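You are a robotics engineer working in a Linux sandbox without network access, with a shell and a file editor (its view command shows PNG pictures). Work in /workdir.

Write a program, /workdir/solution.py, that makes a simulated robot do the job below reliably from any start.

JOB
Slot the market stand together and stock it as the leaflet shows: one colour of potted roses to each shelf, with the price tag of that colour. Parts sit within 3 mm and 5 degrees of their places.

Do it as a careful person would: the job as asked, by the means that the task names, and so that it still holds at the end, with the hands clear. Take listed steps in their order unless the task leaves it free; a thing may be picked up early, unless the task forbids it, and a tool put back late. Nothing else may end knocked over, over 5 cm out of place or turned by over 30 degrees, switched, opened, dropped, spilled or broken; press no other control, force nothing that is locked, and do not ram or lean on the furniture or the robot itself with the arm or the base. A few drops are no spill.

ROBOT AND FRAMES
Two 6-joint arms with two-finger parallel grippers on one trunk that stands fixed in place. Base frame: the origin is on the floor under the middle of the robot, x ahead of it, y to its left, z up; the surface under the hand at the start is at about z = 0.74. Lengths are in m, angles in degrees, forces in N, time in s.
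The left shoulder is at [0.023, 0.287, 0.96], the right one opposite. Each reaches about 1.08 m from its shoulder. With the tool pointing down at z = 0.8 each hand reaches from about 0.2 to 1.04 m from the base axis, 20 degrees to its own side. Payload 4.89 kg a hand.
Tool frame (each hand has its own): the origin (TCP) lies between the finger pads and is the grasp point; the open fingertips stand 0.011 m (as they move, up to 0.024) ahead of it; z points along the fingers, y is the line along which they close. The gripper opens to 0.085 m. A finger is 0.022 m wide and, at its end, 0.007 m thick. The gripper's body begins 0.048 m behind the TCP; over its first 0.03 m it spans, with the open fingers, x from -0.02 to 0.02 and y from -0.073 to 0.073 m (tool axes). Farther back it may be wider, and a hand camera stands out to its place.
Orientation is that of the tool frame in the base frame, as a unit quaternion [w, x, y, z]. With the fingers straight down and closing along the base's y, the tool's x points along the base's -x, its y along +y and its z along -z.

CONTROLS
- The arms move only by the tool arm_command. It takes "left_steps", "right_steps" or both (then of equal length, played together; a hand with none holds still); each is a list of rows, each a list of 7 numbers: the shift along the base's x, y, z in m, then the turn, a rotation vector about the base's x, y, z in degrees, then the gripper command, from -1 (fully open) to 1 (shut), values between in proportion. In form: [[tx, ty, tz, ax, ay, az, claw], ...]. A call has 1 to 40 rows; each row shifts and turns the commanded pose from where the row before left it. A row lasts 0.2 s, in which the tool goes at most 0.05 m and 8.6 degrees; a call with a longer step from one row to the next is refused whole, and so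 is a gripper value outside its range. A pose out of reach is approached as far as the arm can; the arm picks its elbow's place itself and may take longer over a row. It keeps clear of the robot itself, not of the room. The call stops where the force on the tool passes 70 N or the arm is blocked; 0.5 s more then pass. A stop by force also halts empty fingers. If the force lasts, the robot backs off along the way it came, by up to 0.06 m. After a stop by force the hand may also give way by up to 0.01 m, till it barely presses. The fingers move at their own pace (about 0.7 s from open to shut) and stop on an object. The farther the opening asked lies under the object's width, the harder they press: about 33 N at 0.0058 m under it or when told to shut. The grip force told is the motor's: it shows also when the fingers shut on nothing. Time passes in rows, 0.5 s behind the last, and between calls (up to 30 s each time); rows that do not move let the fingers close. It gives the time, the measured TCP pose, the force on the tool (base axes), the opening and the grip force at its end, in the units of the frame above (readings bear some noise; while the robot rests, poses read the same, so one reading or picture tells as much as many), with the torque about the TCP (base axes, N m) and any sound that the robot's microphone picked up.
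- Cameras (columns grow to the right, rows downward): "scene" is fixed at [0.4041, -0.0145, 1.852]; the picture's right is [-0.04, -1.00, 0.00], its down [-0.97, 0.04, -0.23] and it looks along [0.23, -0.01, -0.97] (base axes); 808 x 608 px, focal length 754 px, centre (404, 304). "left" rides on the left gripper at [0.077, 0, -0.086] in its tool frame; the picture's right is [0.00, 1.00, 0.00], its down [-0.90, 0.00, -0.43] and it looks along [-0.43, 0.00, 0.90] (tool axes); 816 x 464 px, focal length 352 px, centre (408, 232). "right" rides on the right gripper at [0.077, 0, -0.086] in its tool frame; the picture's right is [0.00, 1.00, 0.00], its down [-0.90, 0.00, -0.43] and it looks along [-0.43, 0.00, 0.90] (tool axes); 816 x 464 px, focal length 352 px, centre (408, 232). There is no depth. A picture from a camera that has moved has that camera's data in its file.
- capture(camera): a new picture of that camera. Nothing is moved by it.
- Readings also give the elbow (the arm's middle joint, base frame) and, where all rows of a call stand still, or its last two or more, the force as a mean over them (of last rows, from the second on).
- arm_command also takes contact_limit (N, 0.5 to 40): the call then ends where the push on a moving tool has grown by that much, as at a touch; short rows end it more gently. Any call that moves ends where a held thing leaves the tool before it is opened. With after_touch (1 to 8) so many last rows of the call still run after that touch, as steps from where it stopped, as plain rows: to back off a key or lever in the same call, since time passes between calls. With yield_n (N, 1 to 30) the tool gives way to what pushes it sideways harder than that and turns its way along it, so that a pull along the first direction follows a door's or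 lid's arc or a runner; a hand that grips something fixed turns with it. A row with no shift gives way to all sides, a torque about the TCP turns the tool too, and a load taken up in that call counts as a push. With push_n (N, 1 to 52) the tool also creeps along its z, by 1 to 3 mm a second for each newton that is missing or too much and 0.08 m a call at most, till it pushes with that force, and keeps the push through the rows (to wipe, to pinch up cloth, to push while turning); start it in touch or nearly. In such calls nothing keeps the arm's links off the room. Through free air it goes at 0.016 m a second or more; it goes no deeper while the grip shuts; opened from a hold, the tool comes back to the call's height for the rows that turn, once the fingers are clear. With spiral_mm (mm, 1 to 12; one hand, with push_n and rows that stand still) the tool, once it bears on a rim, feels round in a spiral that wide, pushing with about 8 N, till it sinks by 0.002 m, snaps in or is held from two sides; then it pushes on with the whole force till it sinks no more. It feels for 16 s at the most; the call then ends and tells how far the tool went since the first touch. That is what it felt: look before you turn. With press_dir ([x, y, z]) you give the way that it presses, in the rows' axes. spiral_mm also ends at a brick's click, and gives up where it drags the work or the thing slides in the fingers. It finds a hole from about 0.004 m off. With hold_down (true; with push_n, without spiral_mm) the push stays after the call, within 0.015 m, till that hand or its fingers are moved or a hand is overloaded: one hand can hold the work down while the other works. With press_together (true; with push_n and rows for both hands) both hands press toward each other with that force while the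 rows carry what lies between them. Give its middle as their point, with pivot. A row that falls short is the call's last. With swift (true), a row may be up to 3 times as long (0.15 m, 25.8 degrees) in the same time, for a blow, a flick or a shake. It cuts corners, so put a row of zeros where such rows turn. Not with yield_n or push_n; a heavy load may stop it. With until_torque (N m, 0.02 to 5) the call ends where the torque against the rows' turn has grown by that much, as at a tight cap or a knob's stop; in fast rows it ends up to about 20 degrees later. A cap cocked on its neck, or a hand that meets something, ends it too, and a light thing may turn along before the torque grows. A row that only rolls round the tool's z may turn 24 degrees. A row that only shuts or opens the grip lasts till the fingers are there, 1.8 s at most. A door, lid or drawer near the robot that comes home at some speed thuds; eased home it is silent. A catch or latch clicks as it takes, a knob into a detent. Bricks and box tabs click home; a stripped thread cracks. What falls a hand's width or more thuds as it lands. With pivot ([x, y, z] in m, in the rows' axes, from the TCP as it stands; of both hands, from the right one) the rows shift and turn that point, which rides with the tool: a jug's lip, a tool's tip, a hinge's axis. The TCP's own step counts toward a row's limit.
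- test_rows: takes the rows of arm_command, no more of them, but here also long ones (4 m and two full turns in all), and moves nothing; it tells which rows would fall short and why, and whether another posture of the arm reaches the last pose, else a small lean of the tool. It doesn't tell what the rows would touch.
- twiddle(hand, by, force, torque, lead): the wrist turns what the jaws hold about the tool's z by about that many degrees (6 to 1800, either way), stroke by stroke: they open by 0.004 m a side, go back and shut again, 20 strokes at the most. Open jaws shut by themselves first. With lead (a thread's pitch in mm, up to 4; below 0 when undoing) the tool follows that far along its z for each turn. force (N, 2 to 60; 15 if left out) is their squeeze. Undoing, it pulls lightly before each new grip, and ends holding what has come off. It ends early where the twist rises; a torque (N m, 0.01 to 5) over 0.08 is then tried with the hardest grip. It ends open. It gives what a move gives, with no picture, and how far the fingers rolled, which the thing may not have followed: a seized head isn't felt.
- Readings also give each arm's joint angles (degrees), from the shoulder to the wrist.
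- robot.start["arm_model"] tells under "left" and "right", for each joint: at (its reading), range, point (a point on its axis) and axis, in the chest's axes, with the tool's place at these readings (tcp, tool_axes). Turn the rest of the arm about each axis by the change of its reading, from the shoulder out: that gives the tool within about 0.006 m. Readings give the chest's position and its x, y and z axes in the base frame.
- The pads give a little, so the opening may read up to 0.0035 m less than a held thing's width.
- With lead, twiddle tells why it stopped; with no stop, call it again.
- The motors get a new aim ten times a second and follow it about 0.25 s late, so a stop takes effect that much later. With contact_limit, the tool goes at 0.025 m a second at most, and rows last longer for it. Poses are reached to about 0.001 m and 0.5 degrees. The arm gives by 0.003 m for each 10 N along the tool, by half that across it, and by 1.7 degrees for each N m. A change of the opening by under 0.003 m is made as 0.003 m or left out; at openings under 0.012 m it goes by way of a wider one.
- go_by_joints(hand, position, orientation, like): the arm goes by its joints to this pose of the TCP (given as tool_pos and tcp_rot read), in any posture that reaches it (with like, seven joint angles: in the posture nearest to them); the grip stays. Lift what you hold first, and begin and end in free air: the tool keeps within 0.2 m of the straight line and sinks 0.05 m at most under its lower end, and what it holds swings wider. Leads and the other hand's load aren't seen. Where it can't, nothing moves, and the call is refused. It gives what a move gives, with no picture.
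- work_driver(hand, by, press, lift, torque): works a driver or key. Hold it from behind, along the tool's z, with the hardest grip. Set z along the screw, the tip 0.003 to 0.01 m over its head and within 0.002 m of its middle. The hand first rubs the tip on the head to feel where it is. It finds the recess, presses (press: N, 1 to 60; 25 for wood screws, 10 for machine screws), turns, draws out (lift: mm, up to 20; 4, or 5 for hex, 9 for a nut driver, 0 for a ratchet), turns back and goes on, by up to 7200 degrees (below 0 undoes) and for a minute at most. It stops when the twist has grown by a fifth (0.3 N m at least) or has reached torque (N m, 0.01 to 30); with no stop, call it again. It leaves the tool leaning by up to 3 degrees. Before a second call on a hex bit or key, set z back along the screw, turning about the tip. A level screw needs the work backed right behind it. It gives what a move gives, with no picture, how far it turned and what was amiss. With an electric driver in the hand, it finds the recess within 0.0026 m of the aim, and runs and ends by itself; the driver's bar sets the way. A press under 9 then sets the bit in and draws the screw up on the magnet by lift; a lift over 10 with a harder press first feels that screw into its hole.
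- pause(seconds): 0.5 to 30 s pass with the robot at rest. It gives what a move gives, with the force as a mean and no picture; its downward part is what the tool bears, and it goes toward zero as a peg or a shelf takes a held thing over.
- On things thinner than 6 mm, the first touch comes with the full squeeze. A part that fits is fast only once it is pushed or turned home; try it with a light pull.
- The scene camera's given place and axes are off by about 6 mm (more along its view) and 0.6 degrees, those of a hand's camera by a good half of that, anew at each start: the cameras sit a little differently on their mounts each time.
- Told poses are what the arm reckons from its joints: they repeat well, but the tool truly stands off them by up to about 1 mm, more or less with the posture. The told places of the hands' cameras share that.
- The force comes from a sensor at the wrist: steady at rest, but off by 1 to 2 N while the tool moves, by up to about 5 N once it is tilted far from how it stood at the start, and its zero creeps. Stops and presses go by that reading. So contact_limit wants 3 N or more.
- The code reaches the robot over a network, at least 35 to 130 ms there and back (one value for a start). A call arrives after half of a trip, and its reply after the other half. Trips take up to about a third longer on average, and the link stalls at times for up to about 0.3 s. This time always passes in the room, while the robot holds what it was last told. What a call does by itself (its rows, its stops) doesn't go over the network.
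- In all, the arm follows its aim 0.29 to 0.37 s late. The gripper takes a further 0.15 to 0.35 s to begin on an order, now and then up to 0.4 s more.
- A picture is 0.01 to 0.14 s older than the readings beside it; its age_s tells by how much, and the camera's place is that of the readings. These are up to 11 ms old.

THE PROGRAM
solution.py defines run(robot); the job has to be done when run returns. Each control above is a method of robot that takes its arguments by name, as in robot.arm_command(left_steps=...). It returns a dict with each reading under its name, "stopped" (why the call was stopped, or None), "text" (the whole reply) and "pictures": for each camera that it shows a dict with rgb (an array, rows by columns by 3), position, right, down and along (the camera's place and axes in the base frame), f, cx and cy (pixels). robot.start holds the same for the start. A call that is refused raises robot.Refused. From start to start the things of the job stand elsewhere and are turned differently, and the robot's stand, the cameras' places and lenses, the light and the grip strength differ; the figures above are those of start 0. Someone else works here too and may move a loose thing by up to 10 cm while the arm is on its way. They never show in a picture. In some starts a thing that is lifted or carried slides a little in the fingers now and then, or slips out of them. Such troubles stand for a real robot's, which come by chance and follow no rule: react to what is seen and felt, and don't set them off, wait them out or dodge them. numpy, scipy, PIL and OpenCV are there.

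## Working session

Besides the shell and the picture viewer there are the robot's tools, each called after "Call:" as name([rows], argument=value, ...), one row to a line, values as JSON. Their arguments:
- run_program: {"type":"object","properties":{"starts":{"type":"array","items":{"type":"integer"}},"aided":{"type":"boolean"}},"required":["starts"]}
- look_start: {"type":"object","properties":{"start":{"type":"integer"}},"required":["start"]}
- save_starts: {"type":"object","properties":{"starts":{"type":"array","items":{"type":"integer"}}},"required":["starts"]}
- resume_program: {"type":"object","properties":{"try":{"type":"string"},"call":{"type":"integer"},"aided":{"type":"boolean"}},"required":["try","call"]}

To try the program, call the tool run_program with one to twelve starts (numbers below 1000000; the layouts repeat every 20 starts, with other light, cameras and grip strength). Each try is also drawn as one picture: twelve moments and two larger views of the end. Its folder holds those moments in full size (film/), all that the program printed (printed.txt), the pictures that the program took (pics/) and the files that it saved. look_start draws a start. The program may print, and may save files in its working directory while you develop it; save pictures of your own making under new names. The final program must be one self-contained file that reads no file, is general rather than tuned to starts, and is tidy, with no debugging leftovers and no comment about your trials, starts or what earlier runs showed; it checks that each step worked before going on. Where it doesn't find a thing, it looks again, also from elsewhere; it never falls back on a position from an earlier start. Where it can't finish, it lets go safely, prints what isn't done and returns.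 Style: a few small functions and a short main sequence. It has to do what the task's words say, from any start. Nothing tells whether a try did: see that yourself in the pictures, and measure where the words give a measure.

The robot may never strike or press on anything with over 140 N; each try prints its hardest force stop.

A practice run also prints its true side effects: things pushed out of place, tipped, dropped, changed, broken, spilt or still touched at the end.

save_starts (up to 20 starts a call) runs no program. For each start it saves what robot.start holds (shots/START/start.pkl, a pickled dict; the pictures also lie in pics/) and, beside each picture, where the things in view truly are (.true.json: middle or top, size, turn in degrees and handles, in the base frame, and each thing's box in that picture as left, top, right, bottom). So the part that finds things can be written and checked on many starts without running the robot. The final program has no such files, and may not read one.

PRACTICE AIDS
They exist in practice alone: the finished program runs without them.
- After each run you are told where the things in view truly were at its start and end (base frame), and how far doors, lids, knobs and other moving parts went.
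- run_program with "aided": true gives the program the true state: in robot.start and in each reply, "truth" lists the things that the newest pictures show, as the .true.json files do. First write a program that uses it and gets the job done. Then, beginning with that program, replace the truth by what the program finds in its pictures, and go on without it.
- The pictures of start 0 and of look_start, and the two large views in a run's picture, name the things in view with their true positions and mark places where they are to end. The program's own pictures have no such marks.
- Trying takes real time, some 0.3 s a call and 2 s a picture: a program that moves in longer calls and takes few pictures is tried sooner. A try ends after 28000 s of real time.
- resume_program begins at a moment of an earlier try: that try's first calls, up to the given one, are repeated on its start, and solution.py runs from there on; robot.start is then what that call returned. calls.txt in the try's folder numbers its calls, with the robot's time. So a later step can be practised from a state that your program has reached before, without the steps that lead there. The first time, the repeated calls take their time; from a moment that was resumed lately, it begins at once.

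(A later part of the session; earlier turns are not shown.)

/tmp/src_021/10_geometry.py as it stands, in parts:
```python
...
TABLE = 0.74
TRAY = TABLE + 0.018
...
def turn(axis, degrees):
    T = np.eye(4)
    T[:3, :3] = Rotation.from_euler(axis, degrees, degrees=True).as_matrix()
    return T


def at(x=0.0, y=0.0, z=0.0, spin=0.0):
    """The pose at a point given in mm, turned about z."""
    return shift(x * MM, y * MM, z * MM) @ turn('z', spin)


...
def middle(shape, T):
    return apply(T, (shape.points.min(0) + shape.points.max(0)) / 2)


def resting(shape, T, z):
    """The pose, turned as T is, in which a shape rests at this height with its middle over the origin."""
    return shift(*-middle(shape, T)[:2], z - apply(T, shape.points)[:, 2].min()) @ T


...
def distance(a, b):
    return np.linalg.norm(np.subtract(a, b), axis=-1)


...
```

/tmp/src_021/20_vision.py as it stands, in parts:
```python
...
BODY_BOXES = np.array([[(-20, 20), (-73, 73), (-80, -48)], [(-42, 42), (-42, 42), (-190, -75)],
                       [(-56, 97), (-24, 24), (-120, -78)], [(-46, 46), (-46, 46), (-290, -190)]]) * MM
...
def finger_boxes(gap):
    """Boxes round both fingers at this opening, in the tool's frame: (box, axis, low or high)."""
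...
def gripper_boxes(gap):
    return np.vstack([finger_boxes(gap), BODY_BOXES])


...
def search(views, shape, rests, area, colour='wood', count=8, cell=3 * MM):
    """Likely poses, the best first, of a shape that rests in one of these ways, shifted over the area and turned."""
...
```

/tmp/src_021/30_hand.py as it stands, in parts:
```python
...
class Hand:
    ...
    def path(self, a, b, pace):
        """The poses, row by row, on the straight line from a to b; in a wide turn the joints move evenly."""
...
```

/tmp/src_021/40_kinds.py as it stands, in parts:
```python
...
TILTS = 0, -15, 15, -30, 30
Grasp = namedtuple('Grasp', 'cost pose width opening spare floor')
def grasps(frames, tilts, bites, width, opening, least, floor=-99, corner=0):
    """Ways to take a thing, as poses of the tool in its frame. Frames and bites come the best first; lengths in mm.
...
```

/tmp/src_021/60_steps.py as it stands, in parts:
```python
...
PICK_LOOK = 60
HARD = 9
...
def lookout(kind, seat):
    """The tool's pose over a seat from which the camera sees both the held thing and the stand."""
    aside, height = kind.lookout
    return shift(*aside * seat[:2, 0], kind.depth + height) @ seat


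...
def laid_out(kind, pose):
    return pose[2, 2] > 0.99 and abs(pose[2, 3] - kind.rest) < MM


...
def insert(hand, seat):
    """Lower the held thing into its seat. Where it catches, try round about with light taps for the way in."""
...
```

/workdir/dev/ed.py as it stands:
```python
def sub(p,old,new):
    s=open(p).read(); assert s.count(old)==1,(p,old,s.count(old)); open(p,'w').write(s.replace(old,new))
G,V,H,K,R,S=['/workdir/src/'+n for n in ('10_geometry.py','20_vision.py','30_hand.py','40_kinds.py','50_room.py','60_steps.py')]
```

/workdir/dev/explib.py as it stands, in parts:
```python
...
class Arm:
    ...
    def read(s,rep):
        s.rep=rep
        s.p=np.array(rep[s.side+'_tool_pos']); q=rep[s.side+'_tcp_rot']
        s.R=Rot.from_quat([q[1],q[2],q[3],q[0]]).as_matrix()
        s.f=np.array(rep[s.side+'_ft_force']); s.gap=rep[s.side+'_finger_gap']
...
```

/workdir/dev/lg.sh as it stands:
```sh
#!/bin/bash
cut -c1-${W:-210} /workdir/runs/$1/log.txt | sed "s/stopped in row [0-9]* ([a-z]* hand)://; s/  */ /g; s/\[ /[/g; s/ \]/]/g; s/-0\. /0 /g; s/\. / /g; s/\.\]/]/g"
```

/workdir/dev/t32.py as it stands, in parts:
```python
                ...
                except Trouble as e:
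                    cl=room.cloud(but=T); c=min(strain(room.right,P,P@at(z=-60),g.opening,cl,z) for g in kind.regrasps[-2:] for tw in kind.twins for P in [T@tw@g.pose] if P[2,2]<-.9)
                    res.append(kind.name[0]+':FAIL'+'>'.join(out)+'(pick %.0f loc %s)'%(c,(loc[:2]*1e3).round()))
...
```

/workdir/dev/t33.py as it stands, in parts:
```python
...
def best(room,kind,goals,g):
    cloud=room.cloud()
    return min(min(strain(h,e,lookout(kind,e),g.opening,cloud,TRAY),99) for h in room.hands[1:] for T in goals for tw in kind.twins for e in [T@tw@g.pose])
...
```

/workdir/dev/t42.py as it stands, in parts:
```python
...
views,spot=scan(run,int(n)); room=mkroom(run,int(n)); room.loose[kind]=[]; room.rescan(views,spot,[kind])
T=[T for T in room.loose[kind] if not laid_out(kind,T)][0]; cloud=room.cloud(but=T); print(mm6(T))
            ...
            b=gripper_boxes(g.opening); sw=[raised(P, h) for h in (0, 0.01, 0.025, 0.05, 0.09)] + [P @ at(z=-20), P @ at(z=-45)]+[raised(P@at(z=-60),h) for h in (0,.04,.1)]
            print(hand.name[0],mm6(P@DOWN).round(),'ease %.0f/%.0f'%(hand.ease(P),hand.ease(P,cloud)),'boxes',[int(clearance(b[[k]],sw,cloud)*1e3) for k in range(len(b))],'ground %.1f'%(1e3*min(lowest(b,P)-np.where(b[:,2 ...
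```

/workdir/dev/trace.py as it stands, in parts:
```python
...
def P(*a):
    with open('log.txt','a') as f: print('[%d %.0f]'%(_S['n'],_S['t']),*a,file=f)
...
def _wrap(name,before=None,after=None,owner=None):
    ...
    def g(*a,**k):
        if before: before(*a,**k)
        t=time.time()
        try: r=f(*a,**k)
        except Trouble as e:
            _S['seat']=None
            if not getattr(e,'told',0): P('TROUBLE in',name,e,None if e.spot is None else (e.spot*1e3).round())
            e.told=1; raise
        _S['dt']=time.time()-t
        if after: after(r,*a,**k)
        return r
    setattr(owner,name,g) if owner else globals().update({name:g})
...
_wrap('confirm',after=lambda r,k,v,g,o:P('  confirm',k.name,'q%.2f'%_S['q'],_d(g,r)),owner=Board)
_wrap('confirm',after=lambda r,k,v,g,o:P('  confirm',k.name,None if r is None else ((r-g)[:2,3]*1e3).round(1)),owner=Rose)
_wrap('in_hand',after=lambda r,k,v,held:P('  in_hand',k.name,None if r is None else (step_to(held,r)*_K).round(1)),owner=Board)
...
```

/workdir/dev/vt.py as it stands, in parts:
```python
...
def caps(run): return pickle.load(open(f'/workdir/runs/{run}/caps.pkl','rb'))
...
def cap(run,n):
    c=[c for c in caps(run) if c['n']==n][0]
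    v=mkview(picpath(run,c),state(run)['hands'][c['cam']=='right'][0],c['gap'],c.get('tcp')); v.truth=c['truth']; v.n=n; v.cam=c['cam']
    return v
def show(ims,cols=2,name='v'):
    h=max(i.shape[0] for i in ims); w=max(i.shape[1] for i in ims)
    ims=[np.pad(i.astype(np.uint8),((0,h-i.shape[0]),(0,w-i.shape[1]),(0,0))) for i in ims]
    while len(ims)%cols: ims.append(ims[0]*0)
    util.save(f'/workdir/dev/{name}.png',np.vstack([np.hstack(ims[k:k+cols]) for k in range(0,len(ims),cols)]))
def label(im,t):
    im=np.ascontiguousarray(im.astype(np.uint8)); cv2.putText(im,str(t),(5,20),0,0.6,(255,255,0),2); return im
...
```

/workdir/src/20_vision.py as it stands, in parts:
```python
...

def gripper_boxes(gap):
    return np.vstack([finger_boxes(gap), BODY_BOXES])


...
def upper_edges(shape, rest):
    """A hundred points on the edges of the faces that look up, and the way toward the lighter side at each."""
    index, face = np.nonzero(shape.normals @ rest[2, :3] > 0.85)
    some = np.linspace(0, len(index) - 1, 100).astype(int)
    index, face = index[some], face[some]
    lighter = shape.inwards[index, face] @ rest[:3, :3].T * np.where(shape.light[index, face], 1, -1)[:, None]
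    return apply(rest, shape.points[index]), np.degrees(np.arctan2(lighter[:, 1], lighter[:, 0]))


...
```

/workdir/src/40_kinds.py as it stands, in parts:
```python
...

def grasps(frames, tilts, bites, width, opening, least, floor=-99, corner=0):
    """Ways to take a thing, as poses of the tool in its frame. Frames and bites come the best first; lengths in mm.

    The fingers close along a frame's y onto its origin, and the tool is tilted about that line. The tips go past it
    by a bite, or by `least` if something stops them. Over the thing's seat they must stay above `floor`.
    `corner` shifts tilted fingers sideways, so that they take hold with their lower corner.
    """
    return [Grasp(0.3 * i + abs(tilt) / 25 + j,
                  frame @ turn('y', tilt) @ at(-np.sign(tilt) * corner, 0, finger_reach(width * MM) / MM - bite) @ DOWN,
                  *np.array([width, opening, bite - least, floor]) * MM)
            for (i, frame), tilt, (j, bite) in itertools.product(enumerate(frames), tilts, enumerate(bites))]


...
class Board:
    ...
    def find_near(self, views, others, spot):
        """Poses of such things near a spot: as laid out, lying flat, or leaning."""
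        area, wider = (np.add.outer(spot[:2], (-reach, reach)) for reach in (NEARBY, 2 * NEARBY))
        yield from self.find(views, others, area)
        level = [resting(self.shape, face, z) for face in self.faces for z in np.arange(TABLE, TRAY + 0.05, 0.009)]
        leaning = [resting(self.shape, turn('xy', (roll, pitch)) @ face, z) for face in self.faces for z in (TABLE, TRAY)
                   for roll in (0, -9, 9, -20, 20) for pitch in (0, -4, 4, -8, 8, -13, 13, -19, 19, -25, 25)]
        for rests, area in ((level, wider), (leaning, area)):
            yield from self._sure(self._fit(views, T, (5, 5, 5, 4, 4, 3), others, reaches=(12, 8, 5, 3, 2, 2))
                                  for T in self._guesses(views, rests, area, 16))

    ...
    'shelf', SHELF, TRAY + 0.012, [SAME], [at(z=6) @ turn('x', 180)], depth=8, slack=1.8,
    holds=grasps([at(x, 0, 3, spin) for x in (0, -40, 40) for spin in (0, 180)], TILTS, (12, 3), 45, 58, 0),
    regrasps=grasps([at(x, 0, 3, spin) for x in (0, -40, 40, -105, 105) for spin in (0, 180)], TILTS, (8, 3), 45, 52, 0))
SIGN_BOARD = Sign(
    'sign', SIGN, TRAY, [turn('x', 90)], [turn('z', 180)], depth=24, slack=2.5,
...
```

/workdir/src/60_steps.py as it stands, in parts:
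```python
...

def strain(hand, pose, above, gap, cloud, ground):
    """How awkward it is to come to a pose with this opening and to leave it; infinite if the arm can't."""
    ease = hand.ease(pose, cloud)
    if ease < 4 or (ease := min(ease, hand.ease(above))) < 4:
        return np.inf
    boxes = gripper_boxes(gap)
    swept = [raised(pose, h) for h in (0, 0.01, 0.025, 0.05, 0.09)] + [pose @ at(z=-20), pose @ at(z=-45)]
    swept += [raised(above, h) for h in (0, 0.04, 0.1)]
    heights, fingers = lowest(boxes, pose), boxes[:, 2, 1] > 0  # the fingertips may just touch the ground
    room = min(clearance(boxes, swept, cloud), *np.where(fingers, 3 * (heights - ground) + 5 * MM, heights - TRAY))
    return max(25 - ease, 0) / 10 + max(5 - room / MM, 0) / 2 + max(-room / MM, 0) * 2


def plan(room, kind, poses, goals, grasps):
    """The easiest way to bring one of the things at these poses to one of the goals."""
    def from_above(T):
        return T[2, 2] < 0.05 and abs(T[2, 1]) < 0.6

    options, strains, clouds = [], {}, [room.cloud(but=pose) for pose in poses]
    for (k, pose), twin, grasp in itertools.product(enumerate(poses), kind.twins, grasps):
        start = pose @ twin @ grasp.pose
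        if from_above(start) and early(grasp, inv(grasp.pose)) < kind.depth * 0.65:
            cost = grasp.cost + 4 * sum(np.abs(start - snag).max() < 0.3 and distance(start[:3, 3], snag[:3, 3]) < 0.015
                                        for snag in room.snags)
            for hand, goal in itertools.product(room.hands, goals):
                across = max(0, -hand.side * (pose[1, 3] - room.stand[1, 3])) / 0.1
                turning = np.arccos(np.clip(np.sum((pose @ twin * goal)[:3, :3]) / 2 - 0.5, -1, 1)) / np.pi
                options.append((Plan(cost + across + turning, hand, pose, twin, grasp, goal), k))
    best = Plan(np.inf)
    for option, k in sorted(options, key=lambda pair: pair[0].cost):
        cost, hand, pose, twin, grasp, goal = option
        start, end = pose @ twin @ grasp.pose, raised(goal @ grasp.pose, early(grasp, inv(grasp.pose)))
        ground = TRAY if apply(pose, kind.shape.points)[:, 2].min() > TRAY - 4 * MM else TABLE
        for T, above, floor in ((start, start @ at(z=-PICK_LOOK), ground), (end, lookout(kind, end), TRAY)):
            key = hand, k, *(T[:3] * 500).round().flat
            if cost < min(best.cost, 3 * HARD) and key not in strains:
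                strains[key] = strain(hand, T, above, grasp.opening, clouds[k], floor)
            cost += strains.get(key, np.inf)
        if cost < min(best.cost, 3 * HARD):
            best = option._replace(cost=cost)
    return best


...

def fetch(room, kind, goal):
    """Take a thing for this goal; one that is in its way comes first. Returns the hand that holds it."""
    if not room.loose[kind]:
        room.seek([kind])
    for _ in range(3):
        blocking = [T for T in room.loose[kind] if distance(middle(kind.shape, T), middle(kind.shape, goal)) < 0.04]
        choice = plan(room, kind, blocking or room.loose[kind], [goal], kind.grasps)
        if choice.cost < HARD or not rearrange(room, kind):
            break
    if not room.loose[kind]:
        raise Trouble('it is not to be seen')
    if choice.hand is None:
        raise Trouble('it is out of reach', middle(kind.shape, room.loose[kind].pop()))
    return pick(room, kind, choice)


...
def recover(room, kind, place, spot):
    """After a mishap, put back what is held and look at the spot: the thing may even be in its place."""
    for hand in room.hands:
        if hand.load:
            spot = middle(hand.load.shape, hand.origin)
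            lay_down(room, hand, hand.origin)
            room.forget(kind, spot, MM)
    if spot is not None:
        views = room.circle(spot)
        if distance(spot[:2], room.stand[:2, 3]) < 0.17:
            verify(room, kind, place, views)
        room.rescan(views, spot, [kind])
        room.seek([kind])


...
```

```bash
cd /workdir && python3 - <<'E'
import sys,re; sys.path.insert(0,'dev')
from ed import *
sub('dev/trace.py',"_wrap('confirm',after=lambda r,k,v,g,o:P('  confirm',k.name,None","_wrap('confirm',after=lambda r,k,v,g,o,within=None:within or P('  confirm',k.name,None")
sub('dev/trace.py',"        if after: after(r,*a,**k)\n","        try: after and after(r,*a,**k)\n        except Exception as e: P('tracefail',name,e)\n")
E
W=150 dev/lg.sh 021_start63 | awk -F'[][ ]' '$2>=55' | grep -v capture | head -90
```

```text
[56 118] in_hand side [-0.6 0.2 0.1 0 -0.1 0.2]
[56 118] stand 1 q0.85 [-0.07 -0.14 -0.12]
[57 125] r 27 CL5 e [0.2 0.8 15.5 0.1 0 0.1] F [-0.5 0.2 -0.3] gap 6.0 
[58 126] r 2 CL5 e [0.3 -0.2 15.8 0.1 0 0.1] F [-0.3 0.1 -0.6] gap 6.0 
[59 128] r 8 CL4 e [0.4 -0.1 0.1 0.1 0 0.1] F [-0.4 0.6 0.4] gap 6.0 TOUCH
[59 128] inserted side calls 3 [0.4 -0.1 0.1 0.1 0 0.1] early 0.0
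[60 130] r 1 [803.1 -174.6 862.6] F [-0.2 0.3 0.2] gap 20.0 
[63 133] stand 1 q0.86 [-0.02 -0.12 0.01]
[63 133] over_seat side [-0.2 0.3 -0.9 -0.1 0.1 0.1] miss 1.2
[63 133] ===== shelf [0 -62 26]
[63 133] plan 0.5 left at [721 326 770 2] grasp [0 0 13 0 0 0] tool [721 326 783 0 0 2]
[66 139] confirm shelf q0.80 [-0.2 0.1 0 0 0 -0]
[67 143] l 15 CL5 [720.5 326.9 782.9] F [-0.4 -0.5 0.2] gap 58.4 
[68 145] l 1 [719.9 326.2 782.9] F [-0.3 -0.4 1] gap 44.9 
[69 147] FORCED DROP at [718 297 977 175]
[70 149] TROUBLE in send it slipped out of the fingers [718 297 967]
[70 149] RECOVER [718 297 967]
[80 162] rescan 5 [718 297 967] 7s {'purple rose': [[752, -265, 758, 0], [576, -349, 758, 0], [681, -402, 758, 0]], 'red rose': [[742, -332, 758, 0
[80 162] plan 0.5 left at [727 181 770 2] grasp [0 0 13 0 0 0] tool [727 181 783 0 0 2]
[82 172] confirm shelf q0.81 [-0.1 0 0 0 0 -0]
[83 176] l 15 CL5 [727 180.3 782.5] F [-0.3 -0.8 0.6] gap 58.4 
[84 179] l 1 [727 180.2 782.6] F [-0.4 -0.7 0.7] gap 44.9 
[86 184] in_hand shelf [-0.2 0.1 0.3 0 -0.3 0.1]
[86 184] stand 1 q0.83 [-0.84 0.47 0.14]
[87 190] l 27 CL5 e [0.3 0.9 13 0 -0.1 0] F [-0.6 -0.6 0.4] gap 44.9 
[88 192] l 2 CL5 e [-0.2 -0.5 12.1 0 -0.1 0] F [-0.5 -0.6 0.8] gap 44.9 
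[89 194] l 7 CL4 e [-0.2 -0.2 -0.3 -0.1 0 0] F [-1 -0.4 2.8] gap 44.9 
[89 194] inserted shelf calls 3 [-0.2 -0.2 -0.3 -0.1 0 0] early 0.0
[90 195] l 1 [697.8 -77.2 795.6] F [-0.4 -0.8 0.8] gap 58.0 
[93 200] stand 1 q0.81 [0.18 -0.12 0.03]
[93 200] over_seat shelf [0.4 -0.3 0.1 0.2 0 -0] miss 0.6
[93 200] ===== shelf [0 -12 62]
[93 200] plan 2.5 left at [724 253 770 2] grasp [0 0 13 0 0 0] tool [724 253 783 0 0 2]
[95 204] confirm shelf q0.81 [-0.1 -0.1 0 0 0 -0]
[96 208] l 15 CL5 [723.8 253 794.9] F [-0.7 -1.7 1.8] gap 58.0 TOUCH
[98 210] l 1 [723.6 253.1 798.4] F [-0.5 -1.3 3] gap 39.1 
[99 212] l 1 [723.6 253.1 797.5] F [-0.1 -0.7 0.4] gap 58.4 
[100 213] TROUBLE in pick the fingers did not close on it [724 253 773]
[100 213] RECOVER [724 253 773]
[102 216] l 1 [693.2 253.7 961.3] F [-0.5 -1 0.3] gap 85.1 
[111 229] rescan 5 [724 253 773] 2s {'purple rose': [[752, -265, 758, 0], [576, -349, 758, 0], [681, -402, 758, 0]], 'red rose': [[742, -332, 758, 
[111 229] plan 3.3 left at [720 303 772 0] grasp [0 0 22 0 0 0] tool [719 303 794 0 -2 0]
[113 234] confirm shelf q0.56 [0.1 0.3 0 0 0 0.2]
[114 238] l 15 CL5 [718.9 303.2 795.6] F [-0.2 -0.3 4.1] gap 58.4 
[115 239] l 1 [719.6 302.9 798.3] F [-0.7 -1.7 9.3] gap 40.5 
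[116 241] l 1 [719.6 302.8 798.5] F [-0.5 -0.9 0.2] gap 58.0 
[117 242] TROUBLE in pick the fingers did not close on it [720 303 775]
[117 242] RECOVER [720 303 775]
[119 246] l 1 [688.6 303.3 960.8] F [-0.3 -0.6 0.2] gap 85.1 
[128 258] rescan 5 [720 303 775] 2s {'purple rose': [[752, -265, 758, 0], [576, -349, 758, 0], [681, -402, 758, 0]], 'red rose': [[742, -332, 758, 
[128 258] plan 3.2 left at [720 303 770 0] grasp [-40 0 13 0 0 0] tool [680 303 783 0 0 0]
[130 264] confirm shelf q0.75 [-0.2 0.2 0 0 0 -0]
[131 267] l 15 CL5 [679.6 303.2 795] F [-0.3 -0.3 2.3] gap 58.0 TOUCH
[133 270] l 1 [679.3 302.9 798.5] F [-0.5 -1.3 1.6] gap 39.1 
[134 271] l 1 [679.4 303 797.6] F [-0.2 -1.1 0.8] gap 58.0 
[135 272] TROUBLE in pick the fingers did not close on it [720 303 773]
[135 272] RECOVER [720 303 773]
[137 276] l 1 [688.8 303.3 960.8] F [-0.2 -1.3 0.5] gap 85.1 
[146 288] rescan 5 [720 303 773] 2s {'purple rose': [[752, -265, 758, 0], [576, -349, 758, 0], [681, -402, 758, 0]], 'red rose': [[742, -332, 758, 
[146 288] plan 4.2 left at [724 255 770 2] grasp [-40 0 22 0 0 0] tool [684 253 792 0 0 2]
[148 293] confirm shelf q0.76 [-0.1 4 0 0 0 -2.1]
[149 297] l 15 CL5 [683.7 258.2 795] F [0.3 -0.8 1] gap 58.4 TOUCH
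[151 300] l 1 [683.8 258.1 798.4] F [-1.3 -1.1 4] gap 39.1 
[152 301] l 1 [683.9 258.4 797.2] F [-0.1 -1.2 0.9] gap 58.4 
[153 303] TROUBLE in pick the fingers did not close on it [724 255 773]
[153 303] RECOVER [724 255 773]
[155 306] l 1 [692.7 254 960.8] F [0.1 -1.1 0.2] gap 85.1 
[164 318] rescan 5 [724 255 773] 2s {'purple rose': [[752, -265, 758, 0], [576, -349, 758, 0], [681, -402, 758, 0]], 'red rose': [[742, -332, 758, 
[164 318] plan 6.4 left at [720 303 770 0] grasp [-49 0 19 0 -30 0] tool [671 303 789 0 -30 0]
[166 325] confirm shelf q0.70 [0.6 1.1 0 0 0 -0.2]
[167 328] l 15 CL5 [666.7 304.2 797.9] F [0.6 1.5 -0.4] gap 58.4 TOUCH
[168 329] TROUBLE in pick the fingers met something [720 303 773]
[168 329] RECOVER [720 303 773]
[170 333] l 1 [689.1 303.2 960.9] F [-0.4 -1.1 0.4] gap 85.1 
[179 345] rescan 5 [720 303 773] 2s {'purple rose': [[752, -265, 758, 0], [576, -349, 758, 0], [681, -402, 758, 0]], 'red rose': [[742, -332, 758, 
[180 350] END
```

```bash
cd /workdir && W=150 dev/lg.sh 021_start70 | awk -F'[][ ]' '$2>=55' | grep -av capture | grep -av "^\[[0-9]* [0-9]*\] [lr] 1 " | head -90
```

```text
[55 124] r 28 CL5 e [0.3 -0.1 15.6 0.1 0.1 -0] F [0.3 -0.5 -0.4] gap 5.9 
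[56 126] r 8 CL4 e [0.3 -0.4 0 0.1 0.1 -0] F [0.5 -0.4 0.4] gap 5.9 TOUCH
[56 126] inserted side calls 2 [0.3 -0.4 0 0.1 0.1 -0] early 0.0
[60 131] stand 1 q0.87 [-0.12 -0.04 -0.08]
[60 131] over_seat side [0 0.1 0 -0.1 0.2 -0] miss 0.8
[60 131] ===== shelf [0 -62 26]
[60 131] plan 0.5 left at [673 410 770 -4] grasp [0 0 13 0 0 0] tool [673 410 783 0 0 -4]
[63 138] confirm shelf q0.84 [-0.1 -0.2 0 0 0 0]
[64 142] l 15 CL5 [673.1 409.7 783.1] F [0.1 0.1 0.2] gap 58.3 
[66 147] FORCED DROP at [643 224 976 120]
[67 148] TROUBLE in send it slipped out of the fingers [643 224 967]
[67 148] RECOVER [643 224 967]
[77 163] stand 5 q0.70 [1.72 -0.42 -0.01]
[77 163] over_seat shelf None
[77 163] rescan 5 [643 224 967] 22s {'purple rose': [[640, -126, 758, 0], [561, -131, 758, 0], [602, -182, 758, 0]], 'red rose': [[719, -172, 758, 
[86 196] stock 3 2s {'shelf': [[678, 483, 770, -4], [669, 337, 770, -4]], 'sign': [[665, 269, 758, -4]], 'purple rose': [[640, -126, 758, 0], [561, -1
[88 200] stock 1 1s {'shelf': [[678, 483, 770, -4], [669, 337, 770, -4]], 'sign': [[665, 269, 758, -4]], 'purple rose': [[640, -126, 758, 0], [561, -1
[95 210] stock 3 2s {'shelf': [[678, 483, 770, -4], [669, 337, 770, -4]], 'sign': [[665, 269, 758, -4]], 'purple rose': [[640, -126, 758, 0], [561, -1
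[103 222] stock 4 2s {'shelf': [[678, 483, 770, -4], [669, 337, 770, -4]], 'sign': [[665, 269, 758, -4]], 'purple rose': [[640, -126, 758, 0], [561, -
[103 222] plan 0.5 left at [678 483 770 -4] grasp [0 0 13 0 0 0] tool [678 483 783 0 0 -4]
[105 227] confirm shelf q0.84 [-0.1 -0.2 0 0 0 0]
[106 231] l 15 CL5 [677.9 482.2 782.4] F [-0.6 0.4 0.6] gap 58.3 
[109 238] in_hand shelf [0.2 -0.1 0.2 0 0 -0]
[109 238] TROUBLE in sight_stand the stand is not where it was [691 81 758]
[120 258] stand 5 q0.69 [-1.4 0.8 -0.06]
[123 266] in_hand shelf [0.3 0 5.8 0 0.1 0.1]
[123 266] stand 1 q0.52 [1.87 -1.53 -0.31]
[124 272] l 27 CL5 e [-0.3 0.6 13.2 -0.1 -0.1 -0.1] F [-1.2 -0.2 1.3] gap 44.9 
[125 274] l 2 CL5 e [0.6 0.2 12.2 0 -0.1 -0.1] F [-1.8 -0.3 0.8] gap 44.9 
[126 275] l 7 CL4 e [0.2 -0.1 7.9 -0.2 0 0.1] F [-1.2 -0.1 0.6] gap 44.9 TOUCH
[127 277] l 6 e [0.1 -0.5 7.5 -0.4 0 0.1] F [-2.4 -0.6 4.4] gap 45.1 
[128 279] l 6 e [1 -0.5 8.1 -0.1 0 0] F [-3.8 -1.5 4.6] gap 45.1 
[129 281] l 6 e [0.5 0.5 8.3 0.1 -0.1 0.1] F [-2 -1 3.3] gap 45.1 
[130 282] l 6 e [-0.5 1 7.7 0.1 -0.1 0.2] F [-1.9 0 3] gap 45.1 
[131 284] l 6 e [-1.1 0.1 7.2 0.2 0 0.1] F [-1.3 0.3 2.4] gap 45.1 
[132 286] l 6 e [-0.6 -1.1 7.1 0 -0.1 -0.2] F [-1.3 1.1 3] gap 45.1 
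[133 288] l 4 CL4 e [-0.7 -1 6.8 0 -0.1 -0.1] F [-0.7 0.5 0.7] gap 45.1 TOUCH
[134 289] l 6 e [-0.8 -1 6.6 0 -0.1 -0.2] F [-2.7 0.9 4.9] gap 45.1 
[135 291] l 6 e [0.2 -1.1 7.1 0.3 0 -0.2] F [-4.7 1.7 5.2] gap 45.1 
[136 293] l 6 e [0.3 -0.7 7 0.1 -0.1 -0.2] F [-3.1 -0.3 4.4] gap 45.1 
[137 295] l 6 e [-0.9 -0.4 6.7 -0.1 -0.1 -0.1] F [-3 0.3 5] gap 45.1 
[138 297] l 6 e [-1.3 -0.4 5.8 0 -0.1 0.1] F [-1.5 1.3 3.7] gap 45.1 
[139 298] l 4 CL4 e [-1.8 -0.3 2.9 -0.1 -0.1 0.1] F [-0.3 0.4 0.9] gap 45.1 TOUCH
[140 300] l 6 e [-1.6 -0.7 2.8 -0.1 -0.2 0.1] F [-1.7 1.5 4.9] gap 45.1 
[141 302] l 6 e [-1.2 -1.1 2.6 0 -0.1 0.2] F [-3.9 2.5 5] gap 45.1 
[142 304] l 6 e [-1.2 -0.6 2.4 -0.2 -0.1 0.1] F [-1.8 -0.3 3.9] gap 45.1 
[143 306] l 6 e [-1.8 -0.4 2.3 -0.2 -0.3 0.2] F [1.2 -0.2 3.5] gap 45.1 
[144 308] l 6 e [-2.4 -1.1 1.8 -0.1 -0.3 0.1] F [1.2 1.7 3.4] gap 45.1 
[144 308] inserted shelf calls 21 [-2.4 -1.1 1.8 -0.1 -0.3 0.1] early 0.0
[148 315] TROUBLE in sight_stand the stand is not where it was [691 80 758]
[148 315] RECOVER [691 80 758]
[159 334] stand 5 q0.14 [-1.31 0.67 -0.05]
[159 334] over_seat shelf [1.2 -2.5 4.5 0.2 1.9 1.3] miss 10.3
[159 334] rescan 5 [691 80 758] 19s {'purple rose': [[640, -126, 758, 0], [561, -131, 758, 0], [602, -182, 758, 0]], 'red rose': [[719, -172, 758,
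[167 365] stock 3 2s {'shelf': [[669, 337, 770, -4], [627, 79, 788, -87]], 'sign': [[665, 269, 758, -4]], 'purple rose': [[640, -126, 758, 0], [561, -
[169 369] stock 1 1s {'shelf': [[669, 337, 770, -4], [627, 79, 788, -87]], 'sign': [[665, 269, 758, -4]], 'purple rose': [[640, -126, 758, 0], [561, -
[177 380] stock 3 2s {'shelf': [[669, 337, 770, -4], [627, 79, 788, -87]], 'sign': [[665, 269, 758, -4]], 'purple rose': [[640, -126, 758, 0], [561, -
[185 392] stock 4 2s {'shelf': [[669, 337, 770, -4], [627, 79, 788, -87]], 'sign': [[665, 269, 758, -4]], 'purple rose': [[640, -126, 758, 0], [561, -
[185 392] plan 0.0 right at [627 79 788 -87] grasp [0 0 13 0 0 0] tool [627 79 801 2 1 -87]
[188 400] confirm shelf q0.80 [0.4 -0.5 0 0 0 0]
[189 404] r 15 CL5 [626.8 78.7 801.1] F [0.6 -0.7 0.2] gap 58.3 
[192 408] in_hand shelf None
[192 408] TROUBLE in line_up it is not seen in the fingers None
[193 408] in_hand shelf None
[193 408] TROUBLE in line_up it is not seen in the fingers None
[194 408] in_hand shelf None
[194 408] TROUBLE in line_up it is not seen in the fingers None
[195 408] in_hand shelf None
[195 408] TROUBLE in line_up it is not seen in the fingers None
[195 408] LAYDOWN [626 79 788 -87] tilt 2
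[196 410] TROUBLE in send it slipped out of the fingers [626 79 827]
[196 410] RECOVER [626 79 827]
[207 428] stand 5 q0.10 [-14.61 -10 6.12]
[207 428] over_seat shelf None
[207 428] rescan 5 [626 79 827] 22s {'purple rose': [[640, -126, 758, 0], [561, -131, 758, 0], [602, -182, 758, 0]], 'red rose': [[719, -172, 758,
[215 461] stock 3 2s {'shelf': [[669, 337, 770, -4], [560, 80, 741, -82]], 'sign': [[665, 269, 758, -4]], 'purple rose': [[640, -126, 758, 0], [561, -
[217 466] stock 1 1s {'shelf': [[669, 337, 770, -4], [560, 80, 741, -82]], 'sign': [[665, 269, 758, -4]], 'purple rose': [[640, -126, 758, 0], [561, -
[224 475] stock 3 2s {'shelf': [[669, 337, 770, -4], [560, 80, 741, -82]], 'sign': [[665, 269, 758, -4]], 'purple rose': [[640, -126, 758, 0], [561, -
[232 488] stock 4 2s {'shelf': [[669, 337, 770, -4], [560, 80, 741, -82]], 'sign': [[665, 269, 758, -4]], 'purple rose': [[640, -126, 758, 0], [561, -
[232 488] plan 0.4 left at [669 337 770 -4] grasp [0 0 13 0 0 0] tool [669 337 783 0 0 -4]
[234 493] confirm shelf q0.12 None
[234 493] TROUBLE in pick it is not where it was [669 337 773]
[234 493] RECOVER [669 337 773]
[245 509] rescan 5 [669 337 773] 21s {'purple rose': [[640, -126, 758, 0], [561, -131, 758, 0], [602, -182, 758, 0]], 'red rose': [[719, -172, 758,
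[253 539] stock 3 2s {'shelf': [[560, 80, 741, -82], [669, 351, 770, -1]], 'sign': [[665, 269, 758, -4]], 'purple rose': [[640, -126, 758, 0], [561, -
[255 543] stock 1 1s {'shelf': [[560, 80, 741, -82], [669, 351, 770, -1]], 'sign': [[665, 269, 758, -4]], 'purple rose': [[640, -126, 758, 0], [561, -
[262 553] stock 3 2s {'shelf': [[560, 80, 741, -82], [669, 351, 770, -1]], 'sign': [[665, 269, 758, -4]], 'purple rose': [[640, -126, 758, 0], [561, -
[270 567] stock 4 2s {'shelf': [[560, 80, 741, -82], [669, 351, 770, -1]], 'sign': [[665, 269, 758, -4]], 'purple rose': [[640, -126, 758, 0], [561, -
[271 572] END
```

```bash
cd /workdir && cat dev/sh.py; python3 - <<'E'
exec(open('/workdir/dev/vt.py').read())
ims=[]
for run,ns in (('021_start63',(76,80)),('021_start70',(73,77))):
    cs=[c['n'] for c in caps(run) if ns[0]-5<=c['n']<=ns[1]]
    for n in cs[:1]+cs[-2:]:
        v=cap(run,n); ims.append(label(v.rgb[20:440,100:720],f'{run} {n}'))
    print([ (t['name'],t['centre'],t['yaw'],t['tilt']) for t in v.truth if 'shelf' in t['name']])
show(ims,3)
E
```

```text
"""sh.py RUN n1 n2 ...: sheet of pictures -> dev/v.png"""
exec(open('/workdir/dev/vt.py').read())
show([label(cap(sys.argv[1],int(n)).rgb,n) for n in sys.argv[2:]],2)
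[('stand shelf', [0.72, 0.303, 0.776], 0.0, 2), ('stand shelf', [0.724, 0.253, 0.773], 2.0, 0), ('stand shelf', [0.727, 0.18, 0.773], 2.0, 0)]
[('stand shelf', [0.677, 0.483, 0.773], -4.0, 0), ('stand shelf', [0.649, 0.22, 0.817], -95.0, 51), ('stand shelf', [0.668, 0.337, 0.773], -4.0, 0)]
```

View /workdir/dev/v.png

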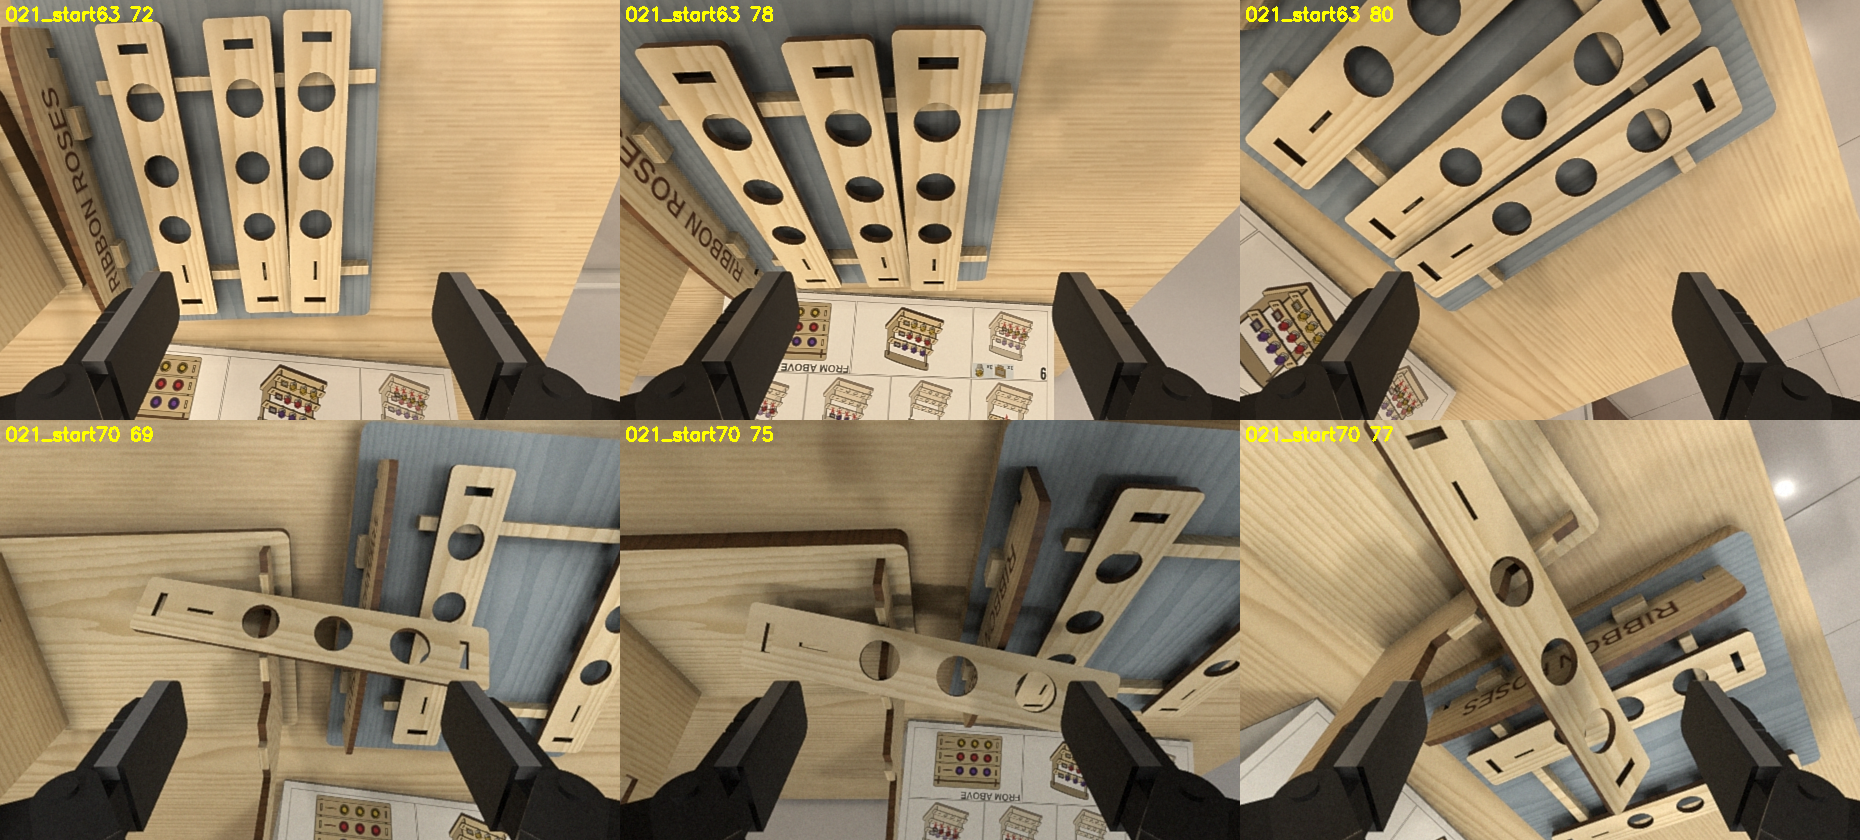

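```bash
cd /workdir && python3 - <<'E'
import glob,re
for f in sorted(glob.glob('runs/*/log.txt')):
    L=open(f,errors='ignore').read().split('\n'); step=''; plan=''
    for i,l in enumerate(L):
        if '=====' in l: step=l.split('===== ')[1][:14]
        if ' plan ' in l and ' at [' in l: plan=re.search(r' at (\[[^\]]*\])',l)[1]
        if 'slipped' in l and not any('FORCED' in x for x in L[max(0,i-4):i]):
            print(f.split('/')[1],step,'from',re.sub(r'\s+',' ',plan),'|',re.sub(r'\s+',' ',l)[:90])
E
```

```text
014_start15 yellow tag [ 7 from [ 811. -277. 758. -86.] | [530 890] TROUBLE in put it slipped out of the fingers
017_start3 yellow tag [ 7 from [ 823. -327. 758. 96.] | [251 511] TROUBLE in send it slipped out of the fingers [ 736. -196. 874.]
017_start37 shelf [  0. -1 from [631. 315. 770. -3.] | [106 232] TROUBLE in send it slipped out of the fingers [631. 315. 949.]
017_start37 shelf [ 0. 38. from [631. 315. 770. 1.] | [137 296] TROUBLE in send it slipped out of the fingers [631. 315. 929.]
020_start19 side [110.   0 from [ 581. -396. 758. -86.] | [72 149] TROUBLE in send it slipped out of the fingers [ 581. -343. 935.]
020_start44 shelf [  0. -1 from [614. 327. 770. 0.] | [157 321] TROUBLE in send it slipped out of the fingers [614. 327. 948.]
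021_start70 shelf [  0. -6 from [627. 79. 788. -87.] | [196 410] TROUBLE in send it slipped out of the fingers [626. 79. 827.]
```

```bash
cd /workdir && python3 - <<'E'
import sys,re; sys.path.insert(0,'dev')
from ed import *
sub(S,'''def strain(hand, pose, above, gap, cloud, ground):
    """How awkward it is to come to a pose with this opening and to leave it; infinite if the arm can't."""''',
'''def strain(hand, pose, above, boxes, cloud, ground):
    """How awkward it is to bring the gripper's boxes to a pose and away again; infinite if the arm can't."""''')
sub(S,'''    boxes = gripper_boxes(gap)
    swept =''','''    swept =''')
sub(S,'''        for T, above, floor in ((start, start @ at(z=-PICK_LOOK), ground), (end, lookout(kind, end), TRAY)):
            key = hand, k, *(T[:3] * 500).round().flat
            if cost < min(best.cost, 3 * HARD) and key not in strains:
                strains[key] = strain(hand, T, above, grasp.opening, clouds[k], floor)
''','''        for T, above, floor in ((start, start @ at(z=-PICK_LOOK), ground), (end, lookout(kind, end), TRAY)):
            key = hand, k, grasp.opening, *(T[:3] * 500).round().flat
            if cost < min(best.cost, 3 * HARD) and key not in strains:
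                strains[key] = strain(hand, T, above, gripper_boxes(grasp.opening, filled=T is start), clouds[k], floor)
''')
sub(G,'''def gripper_boxes(gap):
    return np.vstack([finger_boxes(gap), BODY_BOXES])
''','''def gripper_boxes(gap, filled=False):
    """Boxes round the whole gripper; if `filled`, also round the room between the fingertips."""
    fingers = finger_boxes(gap)
    if filled:
        fingers[0, 1, 0] = -gap / 2
    return np.vstack([fingers, BODY_BOXES])
''')
sub(S,'''        blocking = [T for T in room.loose[kind] if distance(middle(kind.shape, T), middle(kind.shape, goal)) < 0.04]
''','''        blocking = [T for T in room.loose[kind]
                    if by_stand(room, middle(kind.shape, T)) or kind.colour == 'wood' and not laid_out(kind, T)]
''')
sub(S,'''def fetch(room, kind, goal):
    """Take a thing for this goal; one that is in its way comes first. Returns the hand that holds it."""''',
'''def by_stand(room, spot):
    return distance(spot[:2], room.stand[:2, 3]) < 0.17


def fetch(room, kind, goal):
    """Take a thing for this goal; one that may lie on the stand or on others comes first. Returns the hand."""''')
sub(S,"        if distance(spot[:2], room.stand[:2, 3]) < 0.17:\n","        if by_stand(room, spot):\n")
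sub(K,'''    holds=grasps([at(x, 0, 3, spin) for x in (0, -40, 40) for spin in (0, 180)], TILTS, (12, 3), 45, 58, 0),
''','''    holds=grasps([at(x, 0, 3, spin) for x in (0, -40, 40) for spin in (0, 180)], TILTS, (12, 3), 45, 58, 0)
    + grasps([at(x, 0, 3, spin) for x in (5.5, -47.5) for spin in (90, -90)], (0,), (6, 3), 36, 42, 0, cost=2),  # by two holes
''')
sub(K,"def grasps(frames, tilts, bites, width, opening, least, floor=-99, corner=0):","def grasps(frames, tilts, bites, width, opening, least, floor=-99, corner=0, cost=0):")
sub(K,"    return [Grasp(0.3 * i + abs(tilt) / 25 + j,","    return [Grasp(cost + 0.3 * i + abs(tilt) / 25 + j,")
sub(K,'''        leaning = [resting(self.shape, turn('xy', (roll, pitch)) @ face, z) for face in self.faces for z in (TABLE, TRAY)
                   for roll in (0, -9, 9, -20, 20) for pitch in (0, -4, 4, -8, 8, -13, 13, -19, 19, -25, 25)]
        for rests, area in ((level, wider), (leaning, area)):
''','''        leaning, steep = ([resting(self.shape, turn('xy', (roll, pitch)) @ face, z) for face in self.faces for z in heights
                           for roll in rolls for pitch in (0, -4, 4, -8, 8, -13, 13, -19, 19, -25, 25, -31, 31)]
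                          for heights, rolls in (((TABLE, TRAY), (0, -9, 9, -20, 20)),
                                                 ((TABLE, TRAY, TRAY + 0.018), (0, -15, 15, -32, 32, -45, 45))))
        for rests, area in ((level, wider), (leaning, area), (steep, area)):
''')
sub(V,"    index, face = np.nonzero(shape.normals @ rest[2, :3] > 0.85)\n","    upward = shape.normals @ rest[2, :3]\n    index, face = np.nonzero(upward > min(0.85, upward[shape.light].max() - 0.01))\n")
E
sed -i 's/strain(hand,P,P@at(z=-60),g.opening,cloud,ground)/strain(hand,P,P@at(z=-60),gripper_boxes(g.opening,True),cloud,ground)/' dev/t42.py; sed -i 's/P@at(z=-60),g.opening,cl,z)/P@at(z=-60),gripper_boxes(g.opening,True),cl,z)/' dev/t32.py
grep -a rescan runs/020_start57/log.txt | cut -c1-60; (timeout 560 python3 dev/t14.py 0 2 5 11 13 16 > /tmp/a.txt 2>&1 &) ; timeout 560 python3 dev/t40.py 021_63:80:shelf 021_70:77:shelf 020_44:143:shelf 2>&1 | tail -20; cat /tmp/a.txt
```

```text
[42 88] rescan 3 [ 778. -519.  778.] 1s {'purple rose': [[59
[52 109] rescan 5 [ 519. -421.  778.] 0s {'purple rose': [[5
[125 273] rescan 5 [685.  40. 948.] 17s {'purple rose': [[59
[227 455] rescan 5 [589. -13. 773.] 1s {'purple rose': [[593
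[240 485] rescan 5 [589. -15. 773.] 17s {'purple rose': [[59
021_63:80:shelf [array([727., 181., 770.,   0.,   0.,   2.])] 2s
Traceback (most recent call last):
  File "/workdir/dev/t40.py", line 38, in <module>
    place=[T for k,T in room.undone() if k is kind][0]; dry(room,kind,room.stand@place)
                                                        ~~~^^^^^^^^^^^^^^^^^^^^^^^^^^^^
  File "/workdir/dev/t40.py", line 19, in dry
    try: fetch(room,kind,goal)
         ~~~~~^^^^^^^^^^^^^^^^
  File "/workdir/src/60_steps.py", line 157, in fetch
    choice = plan(room, kind, blocking or room.loose[kind], [goal], kind.grasps)
  File "/workdir/src/60_steps.py", line 56, in plan
    strains[key] = strain(hand, T, above, gripper_boxes(grasp.opening, filled=T is start), clouds[k], floor)
                                          ~~~~~~~~~~~~~^^^^^^^^^^^^^^^^^^^^^^^^^^^^^^^^^^
TypeError: gripper_boxes() got an unexpected keyword argument 'filled'
Traceback (most recent call last):
  File "/workdir/dev/t14.py", line 40, in <module>
    try: fetch(room,kind,room.stand@place)
         ~~~~~^^^^^^^^^^^^^^^^^^^^^^^^^^^^
  File "/workdir/src/60_steps.py", line 157, in fetch
    choice = plan(room, kind, blocking or room.loose[kind], [goal], kind.grasps)
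  File "/workdir/src/60_steps.py", line 56, in plan
    strains[key] = strain(hand, T, above, gripper_boxes(grasp.opening, filled=T is start), clouds[k], floor)
                                          ~~~~~~~~~~~~~^^^^^^^^^^^^^^^^^^^^^^^^^^^^^^^^^^
TypeError: gripper_boxes() got an unexpected keyword argument 'filled'Traceback (most recent call last):
  File "<stdin>", line 18, in <module>
  File "/workdir/dev/ed.py", line 2, in sub
    s=open(p).read(); assert s.count(old)==1,(p,old,s.count(old)); open(p,'w').write(s.replace(old,new))
                             ^^^^^^^^^^^^^^^
AssertionError: ('/workdir/src/10_geometry.py', 'def gripper_boxes(gap):\n    return np.vstack([finger_boxes(gap), BODY_BOXES])\n', 0)
```

```bash
cd /workdir && grep -l "def gripper_boxes" src/* ; python3 - <<'E'
import sys,re; sys.path.insert(0,'dev')
from ed import *
sub(V,'''def gripper_boxes(gap):
    return np.vstack([finger_boxes(gap), BODY_BOXES])
''','''def gripper_boxes(gap, filled=False):
    """Boxes round the whole gripper; if `filled`, also round the room between the fingertips."""
    fingers = finger_boxes(gap)
    if filled:
        fingers[0, 1, 0] = -gap / 2
    return np.vstack([fingers, BODY_BOXES])
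''')
sub(S,'''        blocking = [T for T in room.loose[kind] if distance(middle(kind.shape, T), middle(kind.shape, goal)) < 0.04]
''','''        blocking = [T for T in room.loose[kind]
                    if by_stand(room, middle(kind.shape, T)) or kind.colour == 'wood' and not laid_out(kind, T)]
''')
sub(S,'''def fetch(room, kind, goal):
    """Take a thing for this goal; one that is in its way comes first. Returns the hand that holds it."""''',
'''def by_stand(room, spot):
    return distance(spot[:2], room.stand[:2, 3]) < 0.17


def fetch(room, kind, goal):
    """Take a thing for this goal; one that may lie on the stand or on others comes first. Returns the hand."""''')
sub(S,"        if distance(spot[:2], room.stand[:2, 3]) < 0.17:\n","        if by_stand(room, spot):\n")
sub(K,'''    holds=grasps([at(x, 0, 3, spin) for x in (0, -40, 40) for spin in (0, 180)], TILTS, (12, 3), 45, 58, 0),
''','''    holds=grasps([at(x, 0, 3, spin) for x in (0, -40, 40) for spin in (0, 180)], TILTS, (12, 3), 45, 58, 0)
    + grasps([at(x, 0, 3, spin) for x in (5.5, -47.5) for spin in (90, -90)], (0,), (6, 3), 36, 42, 0, cost=2),  # by two holes
''')
sub(K,"def grasps(frames, tilts, bites, width, opening, least, floor=-99, corner=0):","def grasps(frames, tilts, bites, width, opening, least, floor=-99, corner=0, cost=0):")
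sub(K,"    return [Grasp(0.3 * i + abs(tilt) / 25 + j,","    return [Grasp(cost + 0.3 * i + abs(tilt) / 25 + j,")
sub(K,'''        leaning = [resting(self.shape, turn('xy', (roll, pitch)) @ face, z) for face in self.faces for z in (TABLE, TRAY)
                   for roll in (0, -9, 9, -20, 20) for pitch in (0, -4, 4, -8, 8, -13, 13, -19, 19, -25, 25)]
        for rests, area in ((level, wider), (leaning, area)):
''','''        leaning, steep = ([resting(self.shape, turn('xy', (roll, pitch)) @ face, z) for face in self.faces for z in heights
                           for roll in rolls for pitch in (0, -4, 4, -8, 8, -13, 13, -19, 19, -25, 25, -31, 31)]
                          for heights, rolls in (((TABLE, TRAY), (0, -9, 9, -20, 20)),
                                                 ((TABLE, TRAY, TRAY + 0.018), (0, -15, 15, -32, 32, -45, 45))))
        for rests, area in ((level, wider), (leaning, area), (steep, area)):
''')
sub(V,"    index, face = np.nonzero(shape.normals @ rest[2, :3] > 0.85)\n","    upward = shape.normals @ rest[2, :3]\n    index, face = np.nonzero(upward > min(0.85, upward[shape.light].max() - 0.01))\n")
E
(timeout 560 python3 dev/t14.py 0 2 5 11 13 16 > /tmp/a.txt 2>&1 &) ; timeout 560 python3 dev/t40.py 021_63:79:shelf 021_70:76:shelf 020_44:142:shelf 020_57:124:shelf 2>&1 | tail -20; cat /tmp/a.txt
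```

```text
src/20_vision.py
021_63:79:shelf [array([720., 303., 772.,   0.,  -2.,   0.])] 8s
     left 0.5 grasp [ 0.  0. 13.  0. -0.  0.] tool [719. 303. 785.   0.  -2.   0.] 0s
021_70:76:shelf [array([651., 220., 815.,  46., -35., -93.])] 56s
     left 2.9 grasp [-48.   0.  20.   0.  -0.  90.] tool [640. 265. 836.   7. -50. -10.] 0s
020_44:142:shelf [array([606.,  76., 752.,  31.,   1.,   4.])] 27s
     right 3.4 grasp [ 6.  0. 20.  0. -0. 90.] tool [612.  66. 769.  25. -23.  92.] 1s
020_57:124:shelf [array([685.,  42., 822.,  23.,  24., -84.])] 28s
     left 1.0 grasp [-40.   0.  13.   0.  -0.   0.] tool [683.  70. 853.  23.  24. -84.] 0s
0 yaw -77 ssR0 ssR0 ssL0 ssL0 ssL0 ssL0 prR0 ptR3 prR1 prR1 rrR0 rtR3 rrR1 rrR1 yrR0 ytR3 yrR1 yellow rose: seen maxT 1.7
2 yaw -11 ssR0 ssR1 ssL0 ssL0 ssL0 ssL0 prR0 ptR4 prR1 prR2 rrR0 rtR3 rrR1 rrR3* yrR0 ytR3 yrR1 yellow rose: seen maxT 1.5
5 yaw -91 ssR0 ssR0 ssL0 ssL0 ssL0 ssL0 prR0 ptR1 ->up ptR3 prR1 prR1 rrR0 rtR3 rrR1 rrR1 yrR0 ytR3 yrR1 yellow rose: seen maxT 1.4
11 yaw -92 ssR0 ssR0 ssL1 ssL1 ssL3 ssL3 prR0 ptR8 prR1 prR8* ->up prR1 rrR0 rtR3 rrR1 rrR1 yrR0 ytR3 yrR1 yellow rose: seen maxT 9.2
13 yaw -90 ssR0 ssR0 ssL1 ssL1 ssL1 ssL1 prR0 ptR1 ->up ptR3 prR1 prR7* ->up prR1 rrR0 rtR3 rrR1 rrR1 yrR0 ytR3 yrR1 yellow rose: seen maxT 6.6
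16 yaw -99 ssR0 ssR0 ssL1 ssL1 ssL1 ssL2 prR0 ptR6 prR1 prR1 rrR0 rtR3 rrR1 rrR1 yrR0 ytR3 yrR1 yellow rose: seen maxT 1.4
```

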